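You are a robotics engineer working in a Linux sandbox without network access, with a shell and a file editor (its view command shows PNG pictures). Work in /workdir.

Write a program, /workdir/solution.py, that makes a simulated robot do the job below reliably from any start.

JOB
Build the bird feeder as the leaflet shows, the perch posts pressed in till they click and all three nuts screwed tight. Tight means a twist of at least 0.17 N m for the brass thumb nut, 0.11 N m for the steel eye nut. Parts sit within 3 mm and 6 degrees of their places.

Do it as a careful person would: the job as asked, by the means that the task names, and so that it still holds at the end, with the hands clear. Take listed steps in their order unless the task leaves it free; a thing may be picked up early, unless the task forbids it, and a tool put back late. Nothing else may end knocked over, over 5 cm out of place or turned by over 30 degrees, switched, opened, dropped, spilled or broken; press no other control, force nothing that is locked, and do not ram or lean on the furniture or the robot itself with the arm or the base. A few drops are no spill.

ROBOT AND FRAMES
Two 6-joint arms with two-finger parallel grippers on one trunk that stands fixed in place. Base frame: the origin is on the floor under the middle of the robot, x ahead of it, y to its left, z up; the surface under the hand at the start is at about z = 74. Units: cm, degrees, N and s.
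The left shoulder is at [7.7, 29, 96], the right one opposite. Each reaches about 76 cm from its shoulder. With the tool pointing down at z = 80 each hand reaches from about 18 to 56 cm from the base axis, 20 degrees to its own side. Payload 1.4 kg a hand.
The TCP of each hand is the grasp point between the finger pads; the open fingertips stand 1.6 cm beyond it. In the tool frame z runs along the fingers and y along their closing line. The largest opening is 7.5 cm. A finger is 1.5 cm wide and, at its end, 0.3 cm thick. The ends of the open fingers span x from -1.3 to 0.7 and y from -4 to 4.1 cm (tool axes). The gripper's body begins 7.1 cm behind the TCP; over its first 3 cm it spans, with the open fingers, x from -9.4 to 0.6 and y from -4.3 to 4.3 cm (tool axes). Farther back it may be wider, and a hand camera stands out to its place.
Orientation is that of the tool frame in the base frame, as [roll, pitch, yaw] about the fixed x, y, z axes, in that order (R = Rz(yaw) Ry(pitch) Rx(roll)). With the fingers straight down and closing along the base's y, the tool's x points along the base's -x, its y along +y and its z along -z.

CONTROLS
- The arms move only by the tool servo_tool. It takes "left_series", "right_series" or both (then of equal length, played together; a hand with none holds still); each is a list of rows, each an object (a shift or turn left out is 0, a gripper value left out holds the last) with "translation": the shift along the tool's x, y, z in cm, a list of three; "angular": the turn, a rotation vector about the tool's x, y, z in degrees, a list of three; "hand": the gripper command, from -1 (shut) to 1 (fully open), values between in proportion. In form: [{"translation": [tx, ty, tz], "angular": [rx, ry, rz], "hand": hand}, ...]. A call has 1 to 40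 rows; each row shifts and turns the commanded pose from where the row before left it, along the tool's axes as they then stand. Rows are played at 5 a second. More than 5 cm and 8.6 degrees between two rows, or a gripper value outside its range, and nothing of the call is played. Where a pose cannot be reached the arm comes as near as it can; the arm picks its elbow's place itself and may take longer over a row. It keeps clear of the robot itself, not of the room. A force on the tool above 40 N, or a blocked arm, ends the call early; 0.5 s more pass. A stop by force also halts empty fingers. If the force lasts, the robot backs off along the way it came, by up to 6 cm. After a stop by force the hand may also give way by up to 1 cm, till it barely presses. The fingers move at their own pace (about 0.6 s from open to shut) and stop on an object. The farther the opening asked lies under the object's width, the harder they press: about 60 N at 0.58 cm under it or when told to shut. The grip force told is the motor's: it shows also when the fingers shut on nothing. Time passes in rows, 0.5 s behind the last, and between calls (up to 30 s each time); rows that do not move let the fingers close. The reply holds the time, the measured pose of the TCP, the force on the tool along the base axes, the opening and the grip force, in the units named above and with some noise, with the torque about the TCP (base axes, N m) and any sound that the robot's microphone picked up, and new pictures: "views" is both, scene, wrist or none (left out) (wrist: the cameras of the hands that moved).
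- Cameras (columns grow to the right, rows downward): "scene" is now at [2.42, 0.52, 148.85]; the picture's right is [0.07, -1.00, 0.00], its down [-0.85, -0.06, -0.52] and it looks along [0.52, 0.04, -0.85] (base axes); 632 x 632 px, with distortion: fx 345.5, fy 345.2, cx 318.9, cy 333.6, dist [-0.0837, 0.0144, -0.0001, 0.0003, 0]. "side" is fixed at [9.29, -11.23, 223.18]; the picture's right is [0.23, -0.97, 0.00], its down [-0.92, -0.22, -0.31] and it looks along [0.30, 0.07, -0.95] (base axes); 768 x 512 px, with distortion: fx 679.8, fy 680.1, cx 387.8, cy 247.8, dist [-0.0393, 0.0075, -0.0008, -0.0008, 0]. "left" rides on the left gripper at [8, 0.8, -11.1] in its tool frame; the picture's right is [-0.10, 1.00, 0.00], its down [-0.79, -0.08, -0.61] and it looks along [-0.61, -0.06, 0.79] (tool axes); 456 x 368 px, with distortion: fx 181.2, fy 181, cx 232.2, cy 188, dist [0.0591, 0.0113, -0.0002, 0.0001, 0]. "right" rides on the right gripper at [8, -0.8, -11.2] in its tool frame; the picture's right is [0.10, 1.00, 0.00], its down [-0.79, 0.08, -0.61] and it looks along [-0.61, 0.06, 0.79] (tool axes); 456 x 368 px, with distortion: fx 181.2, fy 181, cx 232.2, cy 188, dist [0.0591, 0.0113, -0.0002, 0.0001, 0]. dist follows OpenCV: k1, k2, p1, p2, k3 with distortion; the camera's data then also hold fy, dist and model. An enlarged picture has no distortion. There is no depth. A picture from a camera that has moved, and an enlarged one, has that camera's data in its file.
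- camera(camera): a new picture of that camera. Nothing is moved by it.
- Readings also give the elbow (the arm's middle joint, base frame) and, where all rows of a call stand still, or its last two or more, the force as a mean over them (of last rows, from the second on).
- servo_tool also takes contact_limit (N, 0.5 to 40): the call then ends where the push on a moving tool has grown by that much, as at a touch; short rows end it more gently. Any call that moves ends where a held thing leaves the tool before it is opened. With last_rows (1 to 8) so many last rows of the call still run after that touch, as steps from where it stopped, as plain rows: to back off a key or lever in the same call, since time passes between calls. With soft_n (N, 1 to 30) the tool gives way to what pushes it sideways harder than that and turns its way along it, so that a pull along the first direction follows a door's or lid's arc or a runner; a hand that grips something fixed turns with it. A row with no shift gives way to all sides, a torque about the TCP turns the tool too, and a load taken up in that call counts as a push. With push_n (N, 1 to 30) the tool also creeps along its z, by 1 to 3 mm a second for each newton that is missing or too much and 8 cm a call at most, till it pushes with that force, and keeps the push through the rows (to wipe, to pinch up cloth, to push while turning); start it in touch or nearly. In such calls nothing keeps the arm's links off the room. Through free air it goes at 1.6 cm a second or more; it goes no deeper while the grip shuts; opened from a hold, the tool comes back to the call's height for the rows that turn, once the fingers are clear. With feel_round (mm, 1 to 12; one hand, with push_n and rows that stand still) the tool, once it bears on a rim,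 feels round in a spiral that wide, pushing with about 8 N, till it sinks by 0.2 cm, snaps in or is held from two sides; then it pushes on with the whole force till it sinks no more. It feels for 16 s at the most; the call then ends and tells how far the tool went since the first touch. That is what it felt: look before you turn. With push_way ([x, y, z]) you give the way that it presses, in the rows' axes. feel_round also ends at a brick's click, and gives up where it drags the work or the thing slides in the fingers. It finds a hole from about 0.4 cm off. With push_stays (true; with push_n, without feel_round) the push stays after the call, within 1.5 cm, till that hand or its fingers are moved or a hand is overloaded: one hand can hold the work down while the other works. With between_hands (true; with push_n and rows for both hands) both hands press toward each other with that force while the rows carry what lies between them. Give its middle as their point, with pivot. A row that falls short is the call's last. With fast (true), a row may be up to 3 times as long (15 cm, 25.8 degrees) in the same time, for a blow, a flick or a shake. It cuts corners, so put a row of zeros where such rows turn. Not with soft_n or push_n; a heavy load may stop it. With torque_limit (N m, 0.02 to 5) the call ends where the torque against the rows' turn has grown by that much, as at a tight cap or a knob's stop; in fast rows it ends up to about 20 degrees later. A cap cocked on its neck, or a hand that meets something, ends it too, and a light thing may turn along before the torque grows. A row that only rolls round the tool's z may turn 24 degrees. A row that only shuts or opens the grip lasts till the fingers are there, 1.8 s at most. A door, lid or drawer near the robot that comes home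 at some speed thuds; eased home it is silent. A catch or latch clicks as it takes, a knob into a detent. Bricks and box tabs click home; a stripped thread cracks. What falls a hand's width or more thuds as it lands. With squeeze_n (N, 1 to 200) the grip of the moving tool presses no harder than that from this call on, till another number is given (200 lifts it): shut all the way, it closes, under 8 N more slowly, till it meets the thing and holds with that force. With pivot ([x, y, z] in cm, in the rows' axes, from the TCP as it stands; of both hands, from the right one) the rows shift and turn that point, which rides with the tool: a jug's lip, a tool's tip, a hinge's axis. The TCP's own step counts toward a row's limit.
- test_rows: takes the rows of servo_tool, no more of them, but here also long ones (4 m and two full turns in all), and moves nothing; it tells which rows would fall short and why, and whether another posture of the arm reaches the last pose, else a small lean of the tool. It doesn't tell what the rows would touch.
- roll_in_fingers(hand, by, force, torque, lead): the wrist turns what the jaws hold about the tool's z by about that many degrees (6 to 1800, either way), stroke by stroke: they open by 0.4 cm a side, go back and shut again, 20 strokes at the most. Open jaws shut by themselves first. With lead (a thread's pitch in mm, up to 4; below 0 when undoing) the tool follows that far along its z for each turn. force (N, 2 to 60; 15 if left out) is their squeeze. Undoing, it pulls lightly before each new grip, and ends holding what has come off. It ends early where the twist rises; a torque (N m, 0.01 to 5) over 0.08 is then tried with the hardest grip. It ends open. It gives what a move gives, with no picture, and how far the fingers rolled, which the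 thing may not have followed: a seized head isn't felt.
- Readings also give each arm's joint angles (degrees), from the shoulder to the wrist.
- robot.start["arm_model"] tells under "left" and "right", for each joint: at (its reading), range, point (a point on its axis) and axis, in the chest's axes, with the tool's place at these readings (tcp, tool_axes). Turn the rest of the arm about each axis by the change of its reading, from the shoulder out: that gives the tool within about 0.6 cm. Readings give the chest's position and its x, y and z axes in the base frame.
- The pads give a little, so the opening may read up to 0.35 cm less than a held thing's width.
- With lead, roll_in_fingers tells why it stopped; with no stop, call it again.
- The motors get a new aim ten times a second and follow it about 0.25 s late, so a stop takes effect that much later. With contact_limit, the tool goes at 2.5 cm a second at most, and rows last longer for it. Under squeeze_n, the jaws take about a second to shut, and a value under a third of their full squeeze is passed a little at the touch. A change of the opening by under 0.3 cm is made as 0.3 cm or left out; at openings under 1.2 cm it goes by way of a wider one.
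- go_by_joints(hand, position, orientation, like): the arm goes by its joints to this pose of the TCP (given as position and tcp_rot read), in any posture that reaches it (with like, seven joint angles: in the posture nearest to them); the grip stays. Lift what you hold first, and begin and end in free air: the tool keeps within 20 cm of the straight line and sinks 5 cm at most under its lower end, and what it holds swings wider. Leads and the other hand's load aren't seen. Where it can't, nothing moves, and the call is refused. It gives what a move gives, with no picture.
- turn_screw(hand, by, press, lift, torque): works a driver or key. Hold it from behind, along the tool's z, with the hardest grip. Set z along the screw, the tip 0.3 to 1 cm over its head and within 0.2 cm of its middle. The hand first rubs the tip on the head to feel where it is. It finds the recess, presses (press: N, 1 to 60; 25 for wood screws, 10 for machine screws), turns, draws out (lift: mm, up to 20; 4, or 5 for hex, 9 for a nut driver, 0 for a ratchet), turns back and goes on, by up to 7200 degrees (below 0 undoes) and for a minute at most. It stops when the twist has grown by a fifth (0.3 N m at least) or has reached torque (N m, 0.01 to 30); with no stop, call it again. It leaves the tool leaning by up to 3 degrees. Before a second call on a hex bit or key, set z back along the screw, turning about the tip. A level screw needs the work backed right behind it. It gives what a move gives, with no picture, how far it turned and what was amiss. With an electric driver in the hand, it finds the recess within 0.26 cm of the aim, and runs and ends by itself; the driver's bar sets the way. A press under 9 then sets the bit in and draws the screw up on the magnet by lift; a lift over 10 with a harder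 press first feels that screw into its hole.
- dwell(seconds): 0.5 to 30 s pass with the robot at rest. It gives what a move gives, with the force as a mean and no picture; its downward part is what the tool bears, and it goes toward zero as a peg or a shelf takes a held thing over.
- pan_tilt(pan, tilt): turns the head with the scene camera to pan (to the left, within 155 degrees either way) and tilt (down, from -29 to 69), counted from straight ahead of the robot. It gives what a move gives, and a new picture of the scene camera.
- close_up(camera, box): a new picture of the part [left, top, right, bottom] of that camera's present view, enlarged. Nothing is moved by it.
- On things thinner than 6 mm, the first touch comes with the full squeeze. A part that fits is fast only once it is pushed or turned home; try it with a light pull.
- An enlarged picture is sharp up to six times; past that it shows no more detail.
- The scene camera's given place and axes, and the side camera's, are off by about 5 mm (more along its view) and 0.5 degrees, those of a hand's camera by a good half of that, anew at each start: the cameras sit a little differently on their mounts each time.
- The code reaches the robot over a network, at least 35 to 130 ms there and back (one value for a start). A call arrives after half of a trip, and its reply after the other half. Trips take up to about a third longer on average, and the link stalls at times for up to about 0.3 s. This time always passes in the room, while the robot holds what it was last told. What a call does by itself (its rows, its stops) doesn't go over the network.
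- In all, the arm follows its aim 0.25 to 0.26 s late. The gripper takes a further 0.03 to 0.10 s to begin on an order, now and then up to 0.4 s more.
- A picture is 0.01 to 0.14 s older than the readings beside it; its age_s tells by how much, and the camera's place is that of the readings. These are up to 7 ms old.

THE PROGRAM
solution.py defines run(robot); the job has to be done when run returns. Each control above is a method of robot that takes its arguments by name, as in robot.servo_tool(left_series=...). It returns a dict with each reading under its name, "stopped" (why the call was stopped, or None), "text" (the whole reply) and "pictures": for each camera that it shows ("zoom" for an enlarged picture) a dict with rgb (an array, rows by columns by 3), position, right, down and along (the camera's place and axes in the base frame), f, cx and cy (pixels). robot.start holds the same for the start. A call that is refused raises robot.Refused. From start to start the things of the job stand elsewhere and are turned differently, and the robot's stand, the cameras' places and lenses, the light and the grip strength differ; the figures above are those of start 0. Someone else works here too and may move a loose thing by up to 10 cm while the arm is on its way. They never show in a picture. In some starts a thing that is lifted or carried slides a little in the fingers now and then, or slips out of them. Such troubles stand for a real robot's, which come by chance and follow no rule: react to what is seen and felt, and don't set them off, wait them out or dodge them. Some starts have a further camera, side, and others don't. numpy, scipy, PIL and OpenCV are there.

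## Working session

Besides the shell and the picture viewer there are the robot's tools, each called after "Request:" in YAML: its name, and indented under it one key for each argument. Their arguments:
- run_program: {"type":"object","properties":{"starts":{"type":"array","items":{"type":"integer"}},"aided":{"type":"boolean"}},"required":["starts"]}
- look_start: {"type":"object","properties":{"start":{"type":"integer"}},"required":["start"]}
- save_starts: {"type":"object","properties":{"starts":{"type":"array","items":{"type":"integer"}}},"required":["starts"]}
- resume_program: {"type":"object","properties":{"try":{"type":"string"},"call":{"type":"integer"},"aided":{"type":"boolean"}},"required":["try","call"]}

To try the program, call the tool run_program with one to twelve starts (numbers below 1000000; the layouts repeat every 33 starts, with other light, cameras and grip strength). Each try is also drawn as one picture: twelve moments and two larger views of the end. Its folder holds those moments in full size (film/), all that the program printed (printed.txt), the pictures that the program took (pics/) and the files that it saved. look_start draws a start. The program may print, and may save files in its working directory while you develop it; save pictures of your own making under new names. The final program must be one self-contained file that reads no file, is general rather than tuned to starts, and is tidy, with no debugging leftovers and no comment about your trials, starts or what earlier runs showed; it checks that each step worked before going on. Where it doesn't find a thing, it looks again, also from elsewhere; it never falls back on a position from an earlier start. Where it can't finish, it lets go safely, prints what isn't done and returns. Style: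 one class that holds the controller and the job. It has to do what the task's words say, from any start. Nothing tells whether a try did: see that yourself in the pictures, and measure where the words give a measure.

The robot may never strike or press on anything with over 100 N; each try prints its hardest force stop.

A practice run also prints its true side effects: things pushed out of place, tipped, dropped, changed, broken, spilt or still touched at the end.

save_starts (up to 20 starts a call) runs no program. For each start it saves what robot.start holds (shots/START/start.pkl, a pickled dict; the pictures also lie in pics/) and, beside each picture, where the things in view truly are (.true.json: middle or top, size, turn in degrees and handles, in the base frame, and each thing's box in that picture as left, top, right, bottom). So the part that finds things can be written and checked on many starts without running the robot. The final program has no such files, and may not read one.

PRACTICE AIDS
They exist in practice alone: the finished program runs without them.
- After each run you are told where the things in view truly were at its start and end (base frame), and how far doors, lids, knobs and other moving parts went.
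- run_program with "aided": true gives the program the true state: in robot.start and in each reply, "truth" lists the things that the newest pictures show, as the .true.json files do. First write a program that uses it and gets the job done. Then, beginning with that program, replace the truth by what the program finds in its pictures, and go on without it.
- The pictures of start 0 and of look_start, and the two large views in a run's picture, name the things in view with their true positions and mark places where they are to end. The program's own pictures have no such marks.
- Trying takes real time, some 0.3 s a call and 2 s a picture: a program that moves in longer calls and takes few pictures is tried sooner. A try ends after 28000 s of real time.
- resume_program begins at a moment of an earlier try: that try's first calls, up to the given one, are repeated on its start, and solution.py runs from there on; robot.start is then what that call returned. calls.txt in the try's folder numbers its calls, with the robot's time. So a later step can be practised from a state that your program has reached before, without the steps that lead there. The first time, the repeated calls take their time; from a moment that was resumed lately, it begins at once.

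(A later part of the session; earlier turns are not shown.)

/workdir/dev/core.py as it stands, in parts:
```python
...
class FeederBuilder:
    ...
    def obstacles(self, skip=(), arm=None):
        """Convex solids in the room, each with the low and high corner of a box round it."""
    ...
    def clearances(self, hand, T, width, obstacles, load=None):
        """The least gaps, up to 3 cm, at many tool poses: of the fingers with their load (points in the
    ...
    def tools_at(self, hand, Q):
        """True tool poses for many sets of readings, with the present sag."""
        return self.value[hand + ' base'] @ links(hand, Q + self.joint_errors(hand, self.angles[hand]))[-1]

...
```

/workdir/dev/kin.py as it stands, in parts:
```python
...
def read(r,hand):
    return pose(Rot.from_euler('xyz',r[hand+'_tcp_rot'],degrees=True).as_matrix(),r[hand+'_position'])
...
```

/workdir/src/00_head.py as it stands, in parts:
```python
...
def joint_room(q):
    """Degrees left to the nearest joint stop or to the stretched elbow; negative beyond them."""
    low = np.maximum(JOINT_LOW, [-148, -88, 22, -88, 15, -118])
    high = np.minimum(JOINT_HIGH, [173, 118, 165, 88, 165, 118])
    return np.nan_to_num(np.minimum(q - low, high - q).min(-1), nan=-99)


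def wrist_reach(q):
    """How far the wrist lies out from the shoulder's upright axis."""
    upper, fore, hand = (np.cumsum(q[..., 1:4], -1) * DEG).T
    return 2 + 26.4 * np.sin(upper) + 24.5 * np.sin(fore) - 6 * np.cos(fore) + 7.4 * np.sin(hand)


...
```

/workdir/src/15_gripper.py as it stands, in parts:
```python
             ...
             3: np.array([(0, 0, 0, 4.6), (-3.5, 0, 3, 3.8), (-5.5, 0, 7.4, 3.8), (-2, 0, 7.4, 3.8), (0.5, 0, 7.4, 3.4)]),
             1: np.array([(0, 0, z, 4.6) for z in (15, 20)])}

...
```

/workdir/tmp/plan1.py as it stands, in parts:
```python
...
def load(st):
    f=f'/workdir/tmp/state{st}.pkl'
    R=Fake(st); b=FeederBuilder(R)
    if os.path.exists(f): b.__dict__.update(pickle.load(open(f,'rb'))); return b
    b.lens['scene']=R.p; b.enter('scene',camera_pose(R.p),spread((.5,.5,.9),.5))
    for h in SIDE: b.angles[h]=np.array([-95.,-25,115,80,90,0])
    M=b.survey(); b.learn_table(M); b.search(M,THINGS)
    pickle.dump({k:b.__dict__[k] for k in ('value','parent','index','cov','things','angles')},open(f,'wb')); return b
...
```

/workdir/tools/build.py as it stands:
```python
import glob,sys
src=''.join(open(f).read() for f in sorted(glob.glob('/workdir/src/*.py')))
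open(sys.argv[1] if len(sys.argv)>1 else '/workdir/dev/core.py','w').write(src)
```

```bash
cd /workdir && cat src/60_room.py src/70_job.py src/37_watch.py
```

```text
    # ------------------------------------------------------------ making room

    def loose_parts(self, sort=None):
        return [n for n in self.things if kind(n) in PLACES and n not in self.seat and sort in (None, kind(n))]

    def lanes(self, name, ways):
        """For some ways to drag the floor or the rack: what lies in each lane, and what it costs to clear it."""
        outline = self.footprint(name, self.pose(name))[:, 0]
        blockers, costs = [[] for _ in ways], np.zeros(len(ways))
        for other in [n for n in self.things if self.parent[n] is None and n != name]:
            footprint = self.footprint(other, self.pose(other))[:, 0]
            needed = min(1.2, gaps_between(outline, footprint)[0] - 0.15)
            for k in np.flatnonzero(gaps_between(outline, footprint, ways[:, :2]) < needed):
                blockers[k].append(other)
                costs[k] += dict(holder=3.5, roof=4, end=4, floor=np.inf, rack=np.inf, leaflet=np.inf).get(kind(other), 2)
        for k, way in enumerate(ways):
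            if min(cv2.pointPolygonTest(self.table, (float(x), float(y)), True) for x, y in outline + way[:2]) < -3.5:
                costs[k] = np.inf
        return blockers, costs

    def handle(self, name, way):
        """The best hold to drag the floor or the rack by: on itself, or on a part that stands in it."""
        best, middle = None, self.pose(name)[:3, 3]
        for part in [n for n in self.group(name) if kind(n) in (name, 'pan', 'end', 'pane')]:
            bottom = middle[2] + (HOLLOW[name] if part == name else self.shape(name)['size'][2])
            G, widths, costs = grasps(part, [ground_under(self.pose(part), bottom)])
            lever = np.abs(np.cross((self.pose(part) @ G)[:, :3, 3] - middle, unit(way))[:, 2])
            move = self.best_hold(part, (G, widths, costs + 0.2 * lever), self.obstacles([name] * (part == name)), True, way)
            if move and (not best or move['cost'] < best['cost']):
                best = move
        return best

    def drag(self, name, way, blockers=()):
        """Slides the floor or the rack over the table, once the things in its lane are out of the way."""
        goal, outline = self.pose(name)[:3, 3] + way, self.footprint(name, self.pose(name))
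        lane = cv2.convexHull(np.vstack([outline, outline + np.float32(way[:2])]))
        for other in blockers:
            self.set_aside(other, [lane])
        move = self.handle(name, way)
        self.note('drag', name, way, move and (move['name'], move['hand'], move['cost']))
        if not move:
            raise Trouble(f'there is no hold on the {name}')
        hand = move['hand']
        self.close_on(move)
        for _ in range(12):
            left, before = (goal - self.pose(name)[:3, 3]) * [1, 1, 0], self.pose(hand)[:3, 3]
            if np.linalg.norm(left) < 0.8:
                break
            stopped = self.slide(hand, left * min(1, 4 / np.linalg.norm(left)), 0.8)
            self.value[name] = shift(*(self.pose(hand)[:3, 3] - before) * [1, 1, 0]) @ self.value[name]
            self.loosen(name, 0.3 * self.slack(name))
            self.follow(name)
            self.note('dragged', self.pose(name)[:3, 3], heading(self.pose(name)[:2, 0]), self.reply[hand + '_force'])
            self.insist(stopped)
            if np.linalg.norm((goal - self.pose(name)[:3, 3])[:2]) > np.linalg.norm(left) - 0.3:
                break
        self.glide(hand, self.pose(hand))
        self.grip(hand, max(move['opening'], 1.25))
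        self.lift(hand)
        self.follow(name)

    def set_aside(self, name, lanes=()):
        """Moves a loose thing to a free spot on the table, off some lanes."""
        hand = self.parent[name] if self.parent[name] in SIDE else None
        if name == 'holder':
            self.home.setdefault(name, self.pose(name))
        for rest in rests(name)[1::-1] if kind(name) in ('post', 'eye') else rests(name)[:1]:
            goal = self.table_goal(name, rest, False, lanes)
            target = hand and self.destination(hand, goal)
            if target is not None:
                return self.put_down(hand, target)
            move = not hand and self.move_to(name, goal)
            if move:
                return self.carry_out(move)
        raise Trouble(f'there is no place to put {name}')

    def pull_floor(self, near):
        """Slides the floor toward the middle of the robot till it is about `near` ahead, if that is worth it."""
        def awkward(p):
            return 0.9 * np.maximum(p[..., 0] - near - 1, 0) + 0.25 * np.maximum(np.abs(p[..., 1]) - 4, 0)

        self.follow('floor')
        ways, middle = box(range(0, -30, -1), range(-13, 14, 2), (0,)), self.pose('floor')[:3, 3]
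        blockers, costs = self.lanes('floor', ways)
        costs += awkward(middle + ways) + 0.03 * np.linalg.norm(ways, axis=1) + 1.5
        for k in np.argsort(costs)[:10]:
            if costs[k] < awkward(middle) and self.handle('floor', ways[k]):
                return self.drag('floor', ways[k], blockers[k])

    def make_way(self, name):
        """Shifts what keeps the hands from a part: a loose thing beside it, or else the rack."""
        def trouble():
            move = self.move_to(name, self.fitting_goal(name), 9) if kind(name) == 'pane' else self.can_take(name)
            return move['cost'] if move else np.inf

        outline = self.footprint(name, self.pose(name))
        for other in [n for n in self.loose_parts() + ['holder'] if n in self.things and n != name and self.parent[n] is None]:
            if gaps_between(outline[:, 0], self.footprint(other, self.pose(other))[:, 0])[0] < 10 and kind(name) != 'pane' \
                    and not self.can_take(name) and self.can_take(name, [other]) and self.can_take(other):
                return self.set_aside(other, [cv2.convexHull(np.vstack([outline + np.float32(p) for p in circle(6, corners=8)]))])
        if 'rack' in self.things:
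            T, ways, best = self.value['rack'], box((0, -1.5, -3, -5, -7.5, -10, -13, -16, -19), (0, 3, -3, 6, -6, 10, -10), (0,))[1:], (np.inf, 0)
            blockers, costs = self.lanes('rack', ways)
            costs += 0.25 * np.linalg.norm(ways, axis=1)
            for k in np.argsort(costs):
                if costs[k] < best[0] - 1.5:
                    self.value['rack'] = shift(*ways[k]) @ T
                    cost = costs[k] + trouble()
                    self.value['rack'] = T
                    if cost < best[0] and self.handle('rack', ways[k]):
                        best = cost, k
            if best[0] < np.inf:
                self.home.setdefault('rack', T)
                return self.drag('rack', ways[best[1]], blockers[best[1]])
        raise Trouble(f'{name} is out of reach')

    def fetch_from_behind(self):
        """Brings forward the parts that the feeder would bar the hands from, once it stands tall."""
        tall = [solid for sort in ('end', 'roof') for T in PLACES[sort].poses for solid in self.solids_at(sort, self.pose('floor') @ T)]
        gone = self.loose_parts('end') + self.loose_parts('pane')
        for name in [n for n in self.loose_parts() if n not in gone]:
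            later = self.can_take(name, gone, tall)
            if not later or later['cost'] > 3:
                now = self.can_take(name)
                if now and (not later or later['cost'] > now['cost'] + 2):
                    self.set_aside(name)

    def put_back(self):
        """Returns the rack and the holder to where they stood."""
        for name in sorted(self.home, reverse=True):
            way = (self.home[name] - self.pose(name))[:3, 3] * [1, 1, 0]
            if np.linalg.norm(way) < 3.7 and apart(self.home[name], self.nearest_alike(name, self.pose(name), self.home[name]))[1] < 15:
                continue
            if name == 'rack':
                ways = np.array([way - short * unit(way) for short in (0, 1.5, 3)])
                k = next((k for k in range(3) if self.handle(name, ways[k])), 0)
                self.drag(name, ways[k], self.lanes(name, ways)[0][k] and ['holder'])
            else:
                spots = [shift(x, y) @ self.home[name] @ T for x in (0, -1, -2) for y in (0, 1.5, -1.5) for T in alike(name)]
                room = self.room_map([name], blind=False)
                move = self.move_to(name, self.resting_goal(spots, [apart(T, self.home[name])[0] - 3 * min(self.room_at(room, name, T), 1) for T in spots]))
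                if not move:
                    raise Trouble('the holder cannot be put back')
                self.carry_out(move)

    # ------------------------------------------------------------ the job

    def begin(self):
        """Parks the arms and finds the things from the head."""
        self.insist(self.play({h: self.joint_way(h, [PARK]) for h in SIDE}))
        self.lens['scene'] = self.call('pan_tilt', pan=0, tilt=58)['pictures']['scene']
        self.enter('scene', camera_pose(self.lens['scene']), spread((0.5, 0.5, 0.9), 0.5))
        for _ in range(3):
            picture = self.survey()
            self.learn_table(picture)
            self.search(picture, THINGS)
            self.note('survey', picture)
            if 'floor' in self.things:
                return self.learn_extent(picture)
        raise Trouble('the floor is not to be seen')

    def learn_hands(self):
        """Lets each hand look at the table, which tells the errors of its readings."""
        for hand, s in SIDE.items():
            self.travel(hand, shift(30, 22 * s, 96) @ turn(2, -25 * s) @ turn(1, 165), 7.5)
            self.look_around(hand)
            self.learn_fingers(hand)
            self.look_around(hand)
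            self.park(hand)

    def install(self, sort):
        """Takes one more part of a kind into the feeder, if need be by way of the table."""
        for hand in [h for h in SIDE if self.held(h)]:
            target = self.destination(hand, self.fitting_goal(self.held(hand)))
            if target is None:
                raise Trouble(f'{self.held(hand)} sits badly in the fingers')
            return self.fit_in(hand, target)
        if not self.loose_parts(sort):
            self.hunt([n for n in THINGS if kind(n) == sort and n not in self.seat])
        names = sorted(self.loose_parts(sort), key=lambda n: (self.parent[n] != 'floor', self.pose(n)[0, 3] * (-1 if sort == 'pane' else 1)))
        for _ in range(7):
            move = next(filter(None, map(self.plan, names[:1] if sort == 'pane' else names)), None)
            self.note('move', move)
            if not move:
                self.make_way(names[0])
                continue
            self.carry_out(move)
            if move['goal']['fits']:
                return
            names = [move['name']]
        raise Trouble(f'{names[0]} cannot be brought to its place')

    def fasten(self, name):
        if name in self.seat:
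            (self.press_post if kind(name) == 'post' else self.tighten)(name)

    def get_clear(self, hand):
        """After a setback: frees a hand from what it touches, and keeps in it only what is safely held."""
        name = self.held(hand)
        if name and self.has_slipped(hand):
            self.forget(name)
        elif name and kind(name) in NUTS and min(self.offsets(name, T)[0] + self.offsets(name, T)[1][0] for T in self.free_places(name)) < 0.8:
            self.let_go(hand, 'floor')
        if not self.held(hand) and self.reply[hand + '_finger_force'] > 5:
            self.grip(hand, min(self.width[hand] + 1.2, 7.5))
        if np.abs(self.angles[hand] - PARK).max() > 3:
            self.lift_out(hand)

    def recover(self, keep):
        """Puts things in order after a setback.  A part that is held is put down, unless `keep` is its kind."""
        for hand in SIDE:
            self.get_clear(hand)
        self.take_stock()
        for name in filter(None, map(self.held, SIDE)):
            if kind(name) != keep:
                self.set_aside(name)

    def persist(self, task, *arguments, tries=8):
        """Does a task; after each setback it recovers and tries again."""
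        for self.setbacks in range(tries):
            try:
                if self.setbacks:
                    again = task == self.install and (self.setbacks % 2 or arguments == ('pane',))
                    self.recover(arguments[0] if again else None)
                task(*arguments)
                self.note('snap', task.__name__, arguments)
                return
            except (Trouble, ArithmeticError, LookupError, ValueError, cv2.error) as trouble:
                self.note('setback', trouble)
                last = trouble
        raise Trouble(last)

    def attempt(self, task, *arguments):
        """Does a task that the feeder can do without; if it fails, only puts things in order."""
        try:
            self.persist(task, *arguments, tries=4)
        except Trouble as trouble:
            print('Left undone:', trouble)
            self.persist(self.recover, None)

    def assemble(self):
        """Goes through the leaflet's steps, leaving out what is done."""
        for sort in PLACES:
            if self.free_places(sort) and sort in ('wedge', 'post', 'end'):
                self.attempt(*{'wedge': (self.pull_floor, 51), 'post': (self.pull_floor, 40), 'end': (self.fetch_from_behind,)}[sort])
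            for _ in range(2 * len(PLACES[sort].poses)):
                for name in [n for n in self.seat if kind(n) == sort and sort in FASTENED and n not in self.fast]:
                    self.persist(self.fasten, name)
                if self.free_places(sort):
                    self.persist(self.install, sort)
            if sort == 'thumb' and 'eye' not in self.fast:    # the second nut may have eased the first
                self.persist(self.fasten, next(n for n in self.seat if kind(n) == sort))

    def undone(self):
        """What is still missing of the job, in words."""
        missing = [f'{len(self.free_places(sort))} x {sort} not fitted' for sort in PLACES if self.free_places(sort)]
        return missing + [f'{n} not fastened' for n in self.seat if kind(n) in FASTENED and n not in self.fast]

    def wind_up(self):
        """Sets down what is held and takes both hands away, as far as that can be done."""
        for hand in SIDE:
            with contextlib.suppress(Trouble):
                self.get_clear(hand)
                if self.held(hand):
                    self.set_aside(self.held(hand))
            with contextlib.suppress(Trouble):
                self.park(hand)

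    def build(self):
        try:
            self.begin()
            self.persist(self.learn_hands)
            for _ in range(2):
                if self.undone():
                    self.assemble()
                    self.persist(self.take_stock)
        except Trouble as trouble:
            print('Stopped:', trouble)
        self.wind_up()
        if self.home:
            with contextlib.suppress(Trouble):
                self.attempt(self.put_back)
            self.wind_up()
        print('Not done: ' + '; '.join(self.undone()) if self.undone() else 'The bird feeder is built.')


def run(robot):
    FeederBuilder(robot).build()

    # ------------------------------------------------------------ keeping track of things

    def refit(self, picture, name, keen=False):
        """Brings a thing's pose up to date from a picture.  A loose thing that fits badly is also sought
        round about, and with `keen` any thing is.  True if it was seen, False if it is not there, None if
        the picture cannot tell."""
        found, slack, widened = self.fit(picture, name), self.slack(name), 0
        for scale, count, score in ((1, 25, 0.55), (12, 60, 0.65)) if keen or self.parent.get(name, name) is None else ():
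            if found['count'] >= 8 and (found['score'] < 0.72 or (keen and scale == 1)):
                wider = self.fit(picture, name, extra=scale * slack)
                if wider['score'] > max(found['score'] + 0.06, score) and wider['count'] >= count:
                    found, widened = wider, scale
        self.note('fit', name, picture, found)
        if found['count'] < 20 or found['part'] < 0.08:
            return None
        if found['score'] < 0.38:
            return False if found['part'] > 0.4 else None
        if found['score'] < 0.4 + 0.01 * min(found['odd'], 35) + 0.15 * (kind(name) in ('pane', 'rod')):
            return None
        if name not in SIDE and (widened or found['odd'] > 20):
            self.loosen(name, max(widened, 0.1) * slack)
        if picture['camera'] in SIDE and found['odd'] > 20 and self.parent.get(name) not in SIDE:
            self.loosen(picture['camera'] + ' local', spread(0.1, 0.15))
        self.accept(picture, name, found)
        return True

    def slack(self, name):
        """How far a thing may slide unnoticed: on the table, in the fingers, or in its seat."""
        if name in SIDE or kind(name) == 'rod':
            return np.zeros((6, 6))
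        if self.parent[name] in SIDE:
            A = adjoint(inv(self.value[name]) @ shift(0, 0, 0.5))
            return A @ spread((0.4, 0.03, 0.4), (1, 8, 1)) @ A.T
        if self.parent[name]:
            return spread(0.15, 1.5)
        return level_spread(self.pose(name), self.shape(name)['middle'], 0.6, 40 / self.shape(name)['size'].max(), 0.01, 0.05)

    def inspect(self, camera, name, also=(), margin=1.2):
        """Takes a close look at a thing, and at some others beside it."""
        picture = self.zoom(camera, apply(self.pose(name), self.shape(name)['corners']), margin)
        if picture is None:
            return None
        for other in also:
            self.refit(picture, other)
        return self.refit(picture, name, True)

    def follow(self, name):
        """Keeps track of the floor or the rack from the head, however far it has been shifted."""
        T, shape = self.pose(name), self.shape(name)
        self.loosen(name, level_spread(T, shape['middle'], 0.03, 0.1, 0, 0))
        if self.inspect('scene', name, margin=2.5) is not False:
            return
        picture, fits = self.zoom('scene', apply(T, shape['corners']), 11), []
        for way in box(*[np.arange(-10.5, 11, 3.5)] * 2, (0,)):
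            self.value[name] = shift(*way) @ T
            fits.append(self.fit(picture, name, extra=level_spread(T, shape['middle'], 1.8, 8)))
        self.value[name] = T
        found = max(fits, key=lambda f: f['score'] * (f['part'] > 0.2))
        if found['score'] < 0.55:
            raise Trouble(f'the {name} is not to be seen')
        self.loosen(name, level_spread(T, shape['middle'], 10, 20, 0.01, 0.05))
        self.accept(picture, name, found)
        raise Trouble(f'the {name} has been moved')

    def look_around(self, hand):
        """Fits the larger things that a hand's camera sees, which also tells where the hand is."""
        ahead = apply(self.pose(hand + ' eye'), box((-9, 9), (-8, 3), (10,)))
        picture = self.zoom(hand, ahead, 0)
        view = inv(self.pose(hand + ' eye'))
        if hand not in self.table_tone:
            self.learn_table(picture)
        large = [n for n in self.things if self.shape(n)['size'].max() > 11 and kind(n) not in ('leaflet', 'pane') and self.parent[n] not in SIDE]
        size = np.array(picture['rgb'].shape[1::-1])
        spans = {n: np.ptp(np.clip(pixels(picture, apply(view @ self.pose(n), self.shape(n)['corners'])), 0, size), axis=0) for n in large}
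        for name in sorted((n for n in large if spans[n].min() > 25), key=lambda n: -spans[n].sum())[:4]:
            self.refit(picture, name)

    def learn_fingers(self, hand):
        """Finds how the hand's camera sits, from the open fingers in its picture."""
        picture = self.zoom(hand, apply(self.pose(hand), box((-3, 1), (-5.5, 5.5), (-3, 1.6))), 0.5)
        return self.refit(picture, hand)
```

```bash
cd /workdir && cat tmp/plan1.py | head -30; timeout 100 python3 tmp/dry.py v 1 2>&1 | head -40 | cut -c1-220
```

```text
import sys; sys.argv=[sys.argv[0],'q']+sys.argv[1:]; exec(open('/workdir/tmp/det2.py').read().split('ims=[]')[0])
import os
ORDER=['wedge','pan','pan']+['post']*4+['rail']*2+['cup']*2+['end']*2+['pane']*2+['roof','bar','thumb','thumb','eye']
def load(st):
    f=f'/workdir/tmp/state{st}.pkl'
    R=Fake(st); b=FeederBuilder(R)
    if os.path.exists(f): b.__dict__.update(pickle.load(open(f,'rb'))); return b
    b.lens['scene']=R.p; b.enter('scene',camera_pose(R.p),spread((.5,.5,.9),.5))
    for h in SIDE: b.angles[h]=np.array([-95.,-25,115,80,90,0])
    M=b.survey(); b.learn_table(M); b.search(M,THINGS)
    pickle.dump({k:b.__dict__[k] for k in ('value','parent','index','cov','things','angles')},open(f,'wb')); return b
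if __name__=='__main__':
  for st in map(int,sys.argv[2:]):
    b=load(st); b.seat={}; out=[]; b.table=cv2.convexHull(np.vstack([b.footprint(n,b.pose(n)) for n in b.things]))
    for i,k in enumerate(ORDER):
        if i==3 or b.pose('floor')[0,3]>50: b.value['floor'][0,3]=min(41,b.pose('floor')[0,3])
        names=[n for n in b.things if kind(n)==k and n not in b.seat]
        if not names: continue
        t0=time.time(); n=names[0]; s=k
        for step_ in range(3):
            p=b.plan(n)
            if not p: s+=' NONE%s'%np.round(b.pose(n)[:2,3]); break
            sl=apart(p['reach'],p['grasp'])[1]
            s+=' %s%.1f%s'%(p['hand'][0],p['cost'],'/s%.0f'%sl if sl>1 else '')
            if p['goal']['fits']: break
            b.value[n]=p['target']; b.parent[n]=None; s+='>%s'%np.round(p['target'][:2,3])
        T=p['target'] if p and p['goal']['fits'] else b.pose('floor')@b.free_places(n)[0]
        out.append(s+(' (%.0fs)'%(time.time()-t0) if time.time()-t0>3 else ''))
        b.seat[n]=min(b.free_places(n),key=lambda P:apart(b.pose('floor')@P,T)[0]); b.value[n]=b.seat[n]; b.parent[n]='floor'
    print(st,np.round(b.pose('floor')[:2,3]),' | '.join(out),flush=True)
START 1 [38.  1.]
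     1s sim    0 hunt wedge 1158 212 487 36 0.8s
     1s sim    0 MOVE pan 1 right fit cost 1.9 w4.0 tilt 10 slant 0
     3s sim   11 route 1.8s 2.8 False right [ 59.  31. 109.  49.  94. -21.] [ 56.  61.  51.  77.  95. -32.] pan 1 ['fit_in', 'bring_over', 'hover', 'travel']
     5s sim   11 route 1.9s 2.2 False right [ 59.  31. 109.  49.  94. -21.] [ 56.  61.  51.  77.  95. -32.] pan 1 ['fit_in', 'bring_over', 'hover', 'travel']
     7s sim   11 route 1.9s 1.6 False right [ 59.  31. 109.  49.  94. -21.] [ 56.  61.  51.  77.  95. -32.] pan 1 ['fit_in', 'bring_over', 'hover', 'travel']
     9s sim   11 route 1.9s 1.2 False right [ 59.  31. 109.  49.  94. -21.] [ 56.  61.  51.  77.  95. -32.] pan 1 ['fit_in', 'bring_over', 'hover', 'travel']
     9s sim   19 MOVE pan 2 right fit cost 2.3 w4.0 tilt 0 slant 0
    10s sim   19 route 1.7s 2.8 False right [ 56.  61.  52.  76.  95. -32.] [  8.  -4. 147.  38.  90.  79.] None ['close_on', 'close_on', 'hover', 'travel']
    12s sim   19 route 1.8s 2.2 False right [ 56.  61.  52.  76.  95. -32.] [  8.  -4. 147.  38.  90.  79.] None ['close_on', 'close_on', 'hover', 'travel']
    14s sim   19 route 1.7s 1.6 False right [ 56.  61.  52.  76.  95. -32.] [  8.  -4. 147.  38.  90.  79.] None ['close_on', 'close_on', 'hover', 'travel']
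    17s sim   29 route 2.0s 2.8 False right [  8.  -1. 149.  32.  90.  79.] [ 44.  65.  40.  75.  90. -45.] pan 2 ['fit_in', 'bring_over', 'hover', 'travel']
    19s sim   29 route 1.9s 2.2 False right [  8.  -1. 149.  32.  90.  79.] [ 44.  65.  40.  75.  90. -45.] pan 2 ['fit_in', 'bring_over', 'hover', 'travel']
    21s sim   41 MOVE post 3 right table cost 3.2 w1.6 tilt 0 slant 0
    24s sim   51 route 2.0s 2.8 False right [-24.  58.  59.  62.  90. -28.] [ 23.   8. 142.  30.  90. -87.] post 3 ['carry_out', 'put_down', 'hover', 'travel']
    26s sim   51 route 2.1s 2.2 False right [-24.  58.  59.  62.  90. -28.] [ 23.   8. 142.  30.  90. -87.] post 3 ['carry_out', 'put_down', 'hover', 'travel']
    26s sim   62 MOVE post 3 left fit cost 2.2 w1.6 tilt 40 slant 0
    28s sim   68 route 1.9s 2.8 False left [-120.   -0.  125.   50.   90.    0.] [67. 48. 86. -6. 88. -2.] None ['close_on', 'close_on', 'hover', 'travel']
    30s sim   68 route 1.9s 2.2 False left [-120.   -0.  125.   50.   90.    0.] [67. 48. 86. -6. 88. -2.] None ['close_on', 'close_on', 'hover', 'travel']
    32s sim   68 route 1.9s 1.6 False left [-120.   -0.  125.   50.   90.    0.] [67. 48. 86. -6. 88. -2.] None ['close_on', 'close_on', 'hover', 'travel']
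    36s sim   80 route 2.1s 2.8 False left [67. 51. 87. -9. 88. -2.] [ 5. 44. 98. 35. 50. 96.] post 3 ['fit_in', 'bring_over', 'hover', 'travel']
    38s sim   80 route 2.1s 2.2 False left [67. 51. 87. -9. 88. -2.] [ 5. 44. 98. 35. 50. 96.] post 3 ['fit_in', 'bring_over', 'hover', 'travel']
    40s sim   80 route 2.3s 1.6 False left [67. 51. 87. -9. 88. -2.] [ 5. 44. 98. 35. 50. 96.] post 3 ['fit_in', 'bring_over', 'hover', 'travel']
    43s sim   91 route 1.6s 2.8 False left [ 5. 44. 98. 34. 50. 96.] [23. 54. 57. 69. 90. 22.] None ['close_on', 'close_on', 'hover', 'travel']
    44s sim  102 MOVE post 1 right table cost 3.0 w1.6 tilt 0 slant 0
    46s sim  102 route 1.6s 2.8 False left [23. 55. 60. 65. 90. 22.] [-120.    0.  125.   50.   90.    0.] None ['pick', 'close_on', 'close_on', 'park']
    48s sim  102 route 1.7s 2.2 False left [23. 55. 60. 65. 90. 22.] [-120.    0.  125.   50.   90.    0.] None ['pick', 'close_on', 'close_on', 'park']
    50s sim  107 route 1.7s 2.8 False right [-120.   -0.  125.   50.   90.   -0.] [18. 66. 39. 75. 90. 15.] None ['close_on', 'close_on', 'hover', 'travel']
    51s sim  107 route 1.7s 2.2 False right [-120.   -0.  125.   50.   90.   -0.] [18. 66. 39. 75. 90. 15.] None ['close_on', 'close_on', 'hover', 'travel']
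    54s sim  118 route 1.9s 2.8 False right [18. 67. 42. 71. 90. 15.] [ 22.   8. 142.  30.  90. -88.] post 1 ['carry_out', 'put_down', 'hover', 'travel']
    56s sim  118 route 2.1s 2.2 False right [18. 67. 42. 71. 90. 15.] [ 22.   8. 142.  30.  90. -88.] post 1 ['carry_out', 'put_down', 'hover', 'travel']
    57s sim  128 MOVE post 1 left fit cost 2.2 w1.6 tilt 40 slant 0
    59s sim  134 route 1.9s 2.8 False left [-120.    0.  125.   50.   90.    0.] [67. 48. 86. -6. 88. -2.] None ['close_on', 'close_on', 'hover', 'travel']
    61s sim  134 route 2.1s 2.2 False left [-120.    0.  125.   50.   90.    0.] [67. 48. 86. -6. 88. -2.] None ['close_on', 'close_on', 'hover', 'travel']
    63s sim  134 route 2.0s 1.6 False left [-120.    0.  125.   50.   90.    0.] [67. 48. 86. -6. 88. -2.] None ['close_on', 'close_on', 'hover', 'travel']
    65s sim  134 route 2.1s 1.2 False left [-120.    0.  125.   50.   90.    0.] [67. 48. 86. -6. 88. -2.] None ['close_on', 'close_on', 'hover', 'travel']
    68s sim  146 route 2.4s 2.8 False left [67. 51. 87. -9. 88. -2.] [  8.  18. 144.  13.  50.  99.] post 1 ['fit_in', 'bring_over', 'hover', 'travel']
    71s sim  146 route 2.5s 2.2 False left [67. 51. 87. -9. 88. -2.] [  8.  18. 144.  13.  50.  99.] post 1 ['fit_in', 'bring_over', 'hover', 'travel']
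    73s sim  146 route 2.4s 1.6 False left [67. 51. 87. -9. 88. -2.] [  8.  18. 144.  13.  50.  99.] post 1 ['fit_in', 'bring_over', 'hover', 'travel']
    75s sim  168 MOVE post 2 right table cost 4.2 w1.6 tilt 20 slant 0
```

```bash
cd /workdir && cat > tmp/r1.py <<'E'
import sys; sys.argv=sys.argv[:1]; __name__='x'
exec(open('/workdir/tmp/plan1.py').read())
b=load(1); h='left'
a=np.array([-120.,0,125,50,90,0]); g=np.array([67,48,86,-6,88,-2.])
b.angles['right']=PARK.copy(); b.angles['left']=a
obs=b.obstacles([],'right')
Q=np.linspace(a,g,30)
T=b.tools_at(h,Q)
n,r=b.clearances(h,T,3,obs)
print(np.c_[Q,T[:,:3,3],n,r,joint_room(Q),wrist_reach(Q)].round(1))
for k,o in enumerate(obs):
    n,r=b.clearances(h,T,3,[o])
    if min(n.min(),r.min())<2.9: print(k,o[0].round(),o[1].round(),n.min().round(1),r.min().round(1))
print(b.clearances(h,T,3,[]))
E
python3 tmp/r1.py
```

```text
[[-1.200e+02  0.000e+00  1.250e+02  5.000e+01  9.000e+01  0.000e+00
  -5.400e+00  5.000e+01  8.890e+01  3.000e+00  3.000e+00  2.800e+01
   2.620e+01]
 [-1.136e+02  1.700e+00  1.237e+02  4.810e+01  8.990e+01 -1.000e-01
  -3.700e+00  5.240e+01  8.870e+01  3.000e+00  3.000e+00  3.440e+01
   2.710e+01]
 [-1.071e+02  3.300e+00  1.223e+02  4.610e+01  8.990e+01 -1.000e-01
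  -1.500e+00  5.470e+01  8.850e+01  3.000e+00  2.400e+00  4.090e+01
   2.800e+01]
 [-1.007e+02  5.000e+00  1.210e+02  4.420e+01  8.980e+01 -2.000e-01
   1.100e+00  5.680e+01  8.830e+01  3.000e+00  6.000e-01  4.380e+01
   2.890e+01]
 [-9.420e+01  6.600e+00  1.196e+02  4.230e+01  8.970e+01 -3.000e-01
   4.000e+00  5.860e+01  8.810e+01  3.000e+00 -8.000e-01  4.540e+01
   2.980e+01]
 [-8.780e+01  8.300e+00  1.183e+02  4.030e+01  8.970e+01 -3.000e-01
   7.300e+00  6.000e+01  8.790e+01  2.800e+00 -1.700e+00  4.670e+01
   3.070e+01]
 [-8.130e+01  9.900e+00  1.169e+02  3.840e+01  8.960e+01 -4.000e-01
   1.090e+01  6.100e+01  8.770e+01  1.700e+00 -2.200e+00  4.810e+01
   3.160e+01]
 [-7.490e+01  1.160e+01  1.156e+02  3.650e+01  8.950e+01 -5.000e-01
   1.480e+01  6.160e+01  8.750e+01  1.000e+00 -2.200e+00  4.940e+01
   3.250e+01]
 [-6.840e+01  1.320e+01  1.142e+02  3.460e+01  8.940e+01 -6.000e-01
   1.880e+01  6.170e+01  8.730e+01  9.000e-01 -1.600e+00  5.080e+01
   3.340e+01]
 [-6.200e+01  1.490e+01  1.129e+02  3.260e+01  8.940e+01 -6.000e-01
   2.290e+01  6.130e+01  8.710e+01  1.400e+00 -8.000e-01  5.210e+01
   3.430e+01]
 [-5.550e+01  1.660e+01  1.116e+02  3.070e+01  8.930e+01 -7.000e-01
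   2.710e+01  6.030e+01  8.690e+01  2.400e+00  4.000e-01  5.340e+01
   3.520e+01]
 [-4.910e+01  1.820e+01  1.102e+02  2.880e+01  8.920e+01 -8.000e-01
   3.130e+01  5.880e+01  8.660e+01  3.000e+00  2.200e+00  5.480e+01
   3.600e+01]
 [-4.260e+01  1.990e+01  1.089e+02  2.680e+01  8.920e+01 -8.000e-01
   3.540e+01  5.670e+01  8.640e+01  3.000e+00  3.000e+00  5.610e+01
   3.690e+01]
 [-3.620e+01  2.150e+01  1.075e+02  2.490e+01  8.910e+01 -9.000e-01
   3.920e+01  5.400e+01  8.620e+01  3.000e+00  3.000e+00  5.750e+01
   3.770e+01]
 [-2.970e+01  2.320e+01  1.062e+02  2.300e+01  8.900e+01 -1.000e+00
   4.290e+01  5.070e+01  8.600e+01  3.000e+00  3.000e+00  5.880e+01
   3.860e+01]
 [-2.330e+01  2.480e+01  1.048e+02  2.100e+01  8.900e+01 -1.000e+00
   4.620e+01  4.700e+01  8.580e+01  3.000e+00  3.000e+00  6.020e+01
   3.940e+01]
 [-1.680e+01  2.650e+01  1.035e+02  1.910e+01  8.890e+01 -1.100e+00
   4.910e+01  4.270e+01  8.560e+01  3.000e+00  3.000e+00  6.150e+01
   4.020e+01]
 [-1.040e+01  2.810e+01  1.021e+02  1.720e+01  8.880e+01 -1.200e+00
   5.150e+01  3.800e+01  8.530e+01  3.000e+00  3.000e+00  6.290e+01
   4.100e+01]
 [-3.900e+00  2.980e+01  1.008e+02  1.520e+01  8.880e+01 -1.200e+00
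   5.330e+01  3.300e+01  8.510e+01  3.000e+00  3.000e+00  6.420e+01
   4.180e+01]
 [ 2.500e+00  3.140e+01  9.940e+01  1.330e+01  8.870e+01 -1.300e+00
   5.460e+01  2.760e+01  8.490e+01  3.000e+00  3.000e+00  6.560e+01
   4.250e+01]
 [ 9.000e+00  3.310e+01  9.810e+01  1.140e+01  8.860e+01 -1.400e+00
   5.520e+01  2.190e+01  8.470e+01  3.000e+00  3.000e+00  6.690e+01
   4.330e+01]
 [ 1.540e+01  3.480e+01  9.680e+01  9.400e+00  8.860e+01 -1.400e+00
   5.510e+01  1.610e+01  8.440e+01  3.000e+00  2.800e+00  6.820e+01
   4.400e+01]
 [ 2.190e+01  3.640e+01  9.540e+01  7.500e+00  8.850e+01 -1.500e+00
   5.430e+01  1.030e+01  8.420e+01  3.000e+00  2.600e+00  6.960e+01
   4.480e+01]
 [ 2.830e+01  3.810e+01  9.410e+01  5.600e+00  8.840e+01 -1.600e+00
   5.280e+01  4.400e+00  8.400e+01  3.000e+00  2.300e+00  7.090e+01
   4.540e+01]
 [ 3.480e+01  3.970e+01  9.270e+01  3.700e+00  8.830e+01 -1.700e+00
   5.050e+01 -1.300e+00  8.380e+01  3.000e+00  2.000e+00  7.070e+01
   4.610e+01]
 [ 4.120e+01  4.140e+01  9.140e+01  1.700e+00  8.830e+01 -1.700e+00
   4.750e+01 -6.800e+00  8.350e+01  3.000e+00  1.700e+00  6.940e+01
   4.680e+01]
 [ 4.770e+01  4.300e+01  9.000e+01 -2.000e-01  8.820e+01 -1.800e+00
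   4.380e+01 -1.200e+01  8.330e+01  3.000e+00  1.500e+00  6.800e+01
   4.740e+01]
 [ 5.410e+01  4.470e+01  8.870e+01 -2.100e+00  8.810e+01 -1.900e+00
   3.950e+01 -1.680e+01  8.310e+01  3.000e+00  1.200e+00  6.670e+01
   4.810e+01]
 [ 6.060e+01  4.630e+01  8.730e+01 -4.100e+00  8.810e+01 -1.900e+00
   3.450e+01 -2.120e+01  8.280e+01  3.000e+00  8.000e-01  6.530e+01
   4.870e+01]
 [ 6.700e+01  4.800e+01  8.600e+01 -6.000e+00  8.800e+01 -2.000e+00
   2.890e+01 -2.490e+01  8.260e+01  3.000e+00  1.500e+00  6.400e+01
   4.920e+01]]
1 [-20.  -9.  86.] [  6.   9. 160.] 3.0 2.1
2 [ 0. 24. 86.] [ 12.  36. 101.] 3.0 0.8
4 [-50.  68.   0.] [120.  90. 200.] 0.9 -2.2
(array([3., 3., 3., 3., 3., 3., 3., 3., 3., 3., 3., 3., 3., 3., 3., 3., 3.,
       3., 3., 3., 3., 3., 3., 3., 3., 3., 3., 3., 3., 3.]), array([3., 3., 3., 3., 3., 3., 3., 3., 3., 3., 3., 3., 3., 3., 3., 3., 3.,
       3., 3., 3., 3., 3., 3., 3., 3., 3., 3., 3., 3., 3.]))
```

```bash
cd /workdir && sed -i "s/1: np.array(\[(0, 0, z, 4.6) for z in (15, 20)\])}/1: np.array([(0, 0, 20, 4.6)])}/" src/15_gripper.py && python3 tools/build.py && timeout 200 python3 tmp/dry.py v 1 2>&1 | head -70 | cut -c1-200
```

```text
START 1 [38.  1.]
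     1s sim    0 hunt wedge 1158 212 620 36 1.1s
     1s sim    0 MOVE pan 1 right fit cost 1.9 w4.0 tilt 10 slant 0
     1s sim   19 MOVE pan 2 right fit cost 1.5 w4.0 tilt 0 slant 0
     4s sim   39 MOVE post 3 right table cost 3.2 w1.6 tilt 0 slant 0
     4s sim   58 MOVE post 3 left fit cost 2.2 w1.6 tilt 40 slant 0
     7s sim   98 MOVE post 1 right table cost 3.0 w1.6 tilt 0 slant 0
     8s sim  123 MOVE post 1 left fit cost 2.2 w1.6 tilt 40 slant 0
    10s sim  163 MOVE post 2 right table cost 4.2 w1.6 tilt 20 slant 0
    11s sim  187 MOVE post 2 right fit cost 2.4 w1.6 tilt 40 slant 0
    13s sim  229 hunt post 4 1202 212 620 37 1.1s
    13s sim  229 MOVE rail 2 left fit cost 1.5 w1.8 tilt 0 slant 0
    13s sim  249 MOVE rail 1 left fit cost 1.5 w1.8 tilt 5 slant 0
    14s sim  266 MOVE cup 1 right fit cost 0.2 w4.8 tilt 0 slant 0
    15s sim  289 hunt cup 2 1248 219 620 33 1.2s
    16s sim  289 MOVE end 2 right fit cost 3.4 w1.8 tilt 40 slant 0
    17s sim  314 MOVE end 1 right fit cost 1.0 w1.8 tilt 20 slant 0
    17s sim  341 MOVE pane 2 right fit cost 0.2 w0.3 tilt 10 slant 0
    17s sim  365 MOVE pane 1 right fit cost 0.4 w0.3 tilt 15 slant 0
    18s sim  392 MOVE roof left fit cost 3.8 w2.4 tilt 10 slant 8
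    19s sim  421 MOVE bar left fit cost 2.4 w2.0 tilt 10 slant 0
    19s sim  437 MOVE thumb 1 right fit cost 1.6 w2.5 tilt 0 slant 0
    20s sim  474 stroke right 0 117.5
    21s sim  555 hunt thumb 2 1356 191 613 33 1.2s
    21s sim  555 stroke right 0 117.5
    23s sim  572 MOVE eye right table cost 9.2 w3.2 tilt 50 slant 30
    23s sim  591 MOVE eye left fit cost 1.6 w3.2 tilt 15 slant 0
    24s sim  627 stroke left -10 97.5
The bird feeder is built.
    25s sim  723 calls 396 pics 393
```

```bash
cd /workdir && (timeout 400 python3 tmp/dry.py 0 2 3 4 > tmp/d1.txt 2>&1 & timeout 400 python3 tmp/dry.py 5 6 7 8 9 > tmp/d2.txt 2>&1; wait); cat tmp/d1.txt tmp/d2.txt | grep -v -E "stroke|hunt " | cut -c1-230 | head -90
```

```text
START 0 [53. 11.]
     2s sim   68 drag floor [-13.  -1.   0.] ('pan 1', 'left', np.float64(3.6146095827308753))
    13s sim  233 drag rack [-1.5 -3.   0. ] ('pane 2', 'right', np.float64(0.6720699026096802))
The bird feeder is built.
    34s sim 1000 calls 557 pics 522
START 2 [42. 15.]
     2s sim   48 drag floor [-2. -5.  0.] ('pan 2', 'left', np.float64(3.3409688303970237))
    14s sim  242 drag rack [-1.5 -3.   0. ] ('pane 2', 'right', np.float64(0.6913092252978592))
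The bird feeder is built.
    34s sim  960 calls 534 pics 497
START 3 [37. -2.]
The bird feeder is built.
    24s sim  781 calls 426 pics 410
START 4 [49.  6.]
     2s sim   50 drag floor [-8. -3.  0.] ('pan 2', 'left', np.float64(3.755057291956347))
     8s sim  167 drag rack [-1.5  0.   0. ] ('pane 2', 'right', np.float64(0.23583999299390682))
    12s sim  198 drag rack [-3.  0.  0.] ('pane 2', 'right', np.float64(0.22972353822140645))
    31s sim  639 route 2.4s 2.8 True right [ 68.  48.  93. -11.  96.   5.] [-120.    0.  125.   50.   90.    0.] None ['pick', 'close_on', 'close_on', 'park']
    36s sim  792 route 1.6s 2.8 True right [-30.  68.  47.  54.  39. -87.] [ 63.  52.  98.  71. 124. -34.] eye ['carry_out', 'put_down', 'hover', 'travel']
    39s sim  979 drag rack [4.51 0.01 0.  ] ('rack', 'right', np.float64(3.959469459050925))
The bird feeder is built.
    40s sim 1013 calls 600 pics 542
START 5 [47.  6.]
     2s sim   59 drag floor [-6. -3.  0.] ('pan 1', 'left', np.float64(3.520759691500891))
    33s sim  905 SETBACK eye is out of reach ['install', 'install', 'make_way']
    34s sim  913 SETBACK eye is out of reach ['install', 'install', 'make_way']
    35s sim  913 SETBACK eye is out of reach ['install', 'install', 'make_way']
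    36s sim  913 SETBACK eye is out of reach ['install', 'install', 'make_way']
    37s sim  913 SETBACK eye is out of reach ['install', 'install', 'make_way']
    38s sim  913 SETBACK eye is out of reach ['install', 'install', 'make_way']
    39s sim  913 SETBACK eye is out of reach ['install', 'install', 'make_way']
    40s sim  913 SETBACK eye is out of reach ['install', 'install', 'make_way']
Stopped: eye is out of reach
Not done: 1 x eye not fitted
    40s sim  913 calls 462 pics 453
START 6 [53.  3.]
     5s sim   96 drag floor [-12.  -1.   0.] ('pan 2', 'left', np.float64(3.581799411109894))
    21s sim  452 route 2.0s 2.8 False right [ 42.  19. 103.  34. 109.  38.] [ 12.  51.  68.  61.  90. -78.] None ['close_on', 'close_on', 'hover', 'travel']
    22s sim  452 route 1.9s 2.2 False right [ 42.  19. 103.  34. 109.  38.] [ 12.  51.  68.  61.  90. -78.] None ['close_on', 'close_on', 'hover', 'travel']
    24s sim  484 drag rack [-10.  -3.   0.] ('rack', 'right', np.float64(5.065353439558247))
    36s sim 1060 drag rack [10.01  3.    0.  ] ('rack', 'right', np.float64(4.354977987371142))
The bird feeder is built.
    37s sim 1099 calls 618 pics 553
START 7 [37.  5.]
The bird feeder is built.
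    26s sim  772 calls 431 pics 418
START 8 [43.  4.]
The bird feeder is built.
    34s sim 1017 calls 570 pics 517
START 9 [48. 10.]
     1s sim   48 drag floor [-15.  -7.   0.] ('pan 1', 'left', np.float64(3.6748251497875306))
     9s sim  207 drag rack [ 0. -6.  0.] ('end 2', 'right', np.float64(0.3100075024914627))
    26s sim  949 drag rack [0.04 6.01 0.  ] ('rack', 'right', np.float64(1.5033845827016734))
The bird feeder is built.
    27s sim  971 calls 530 pics 504
```

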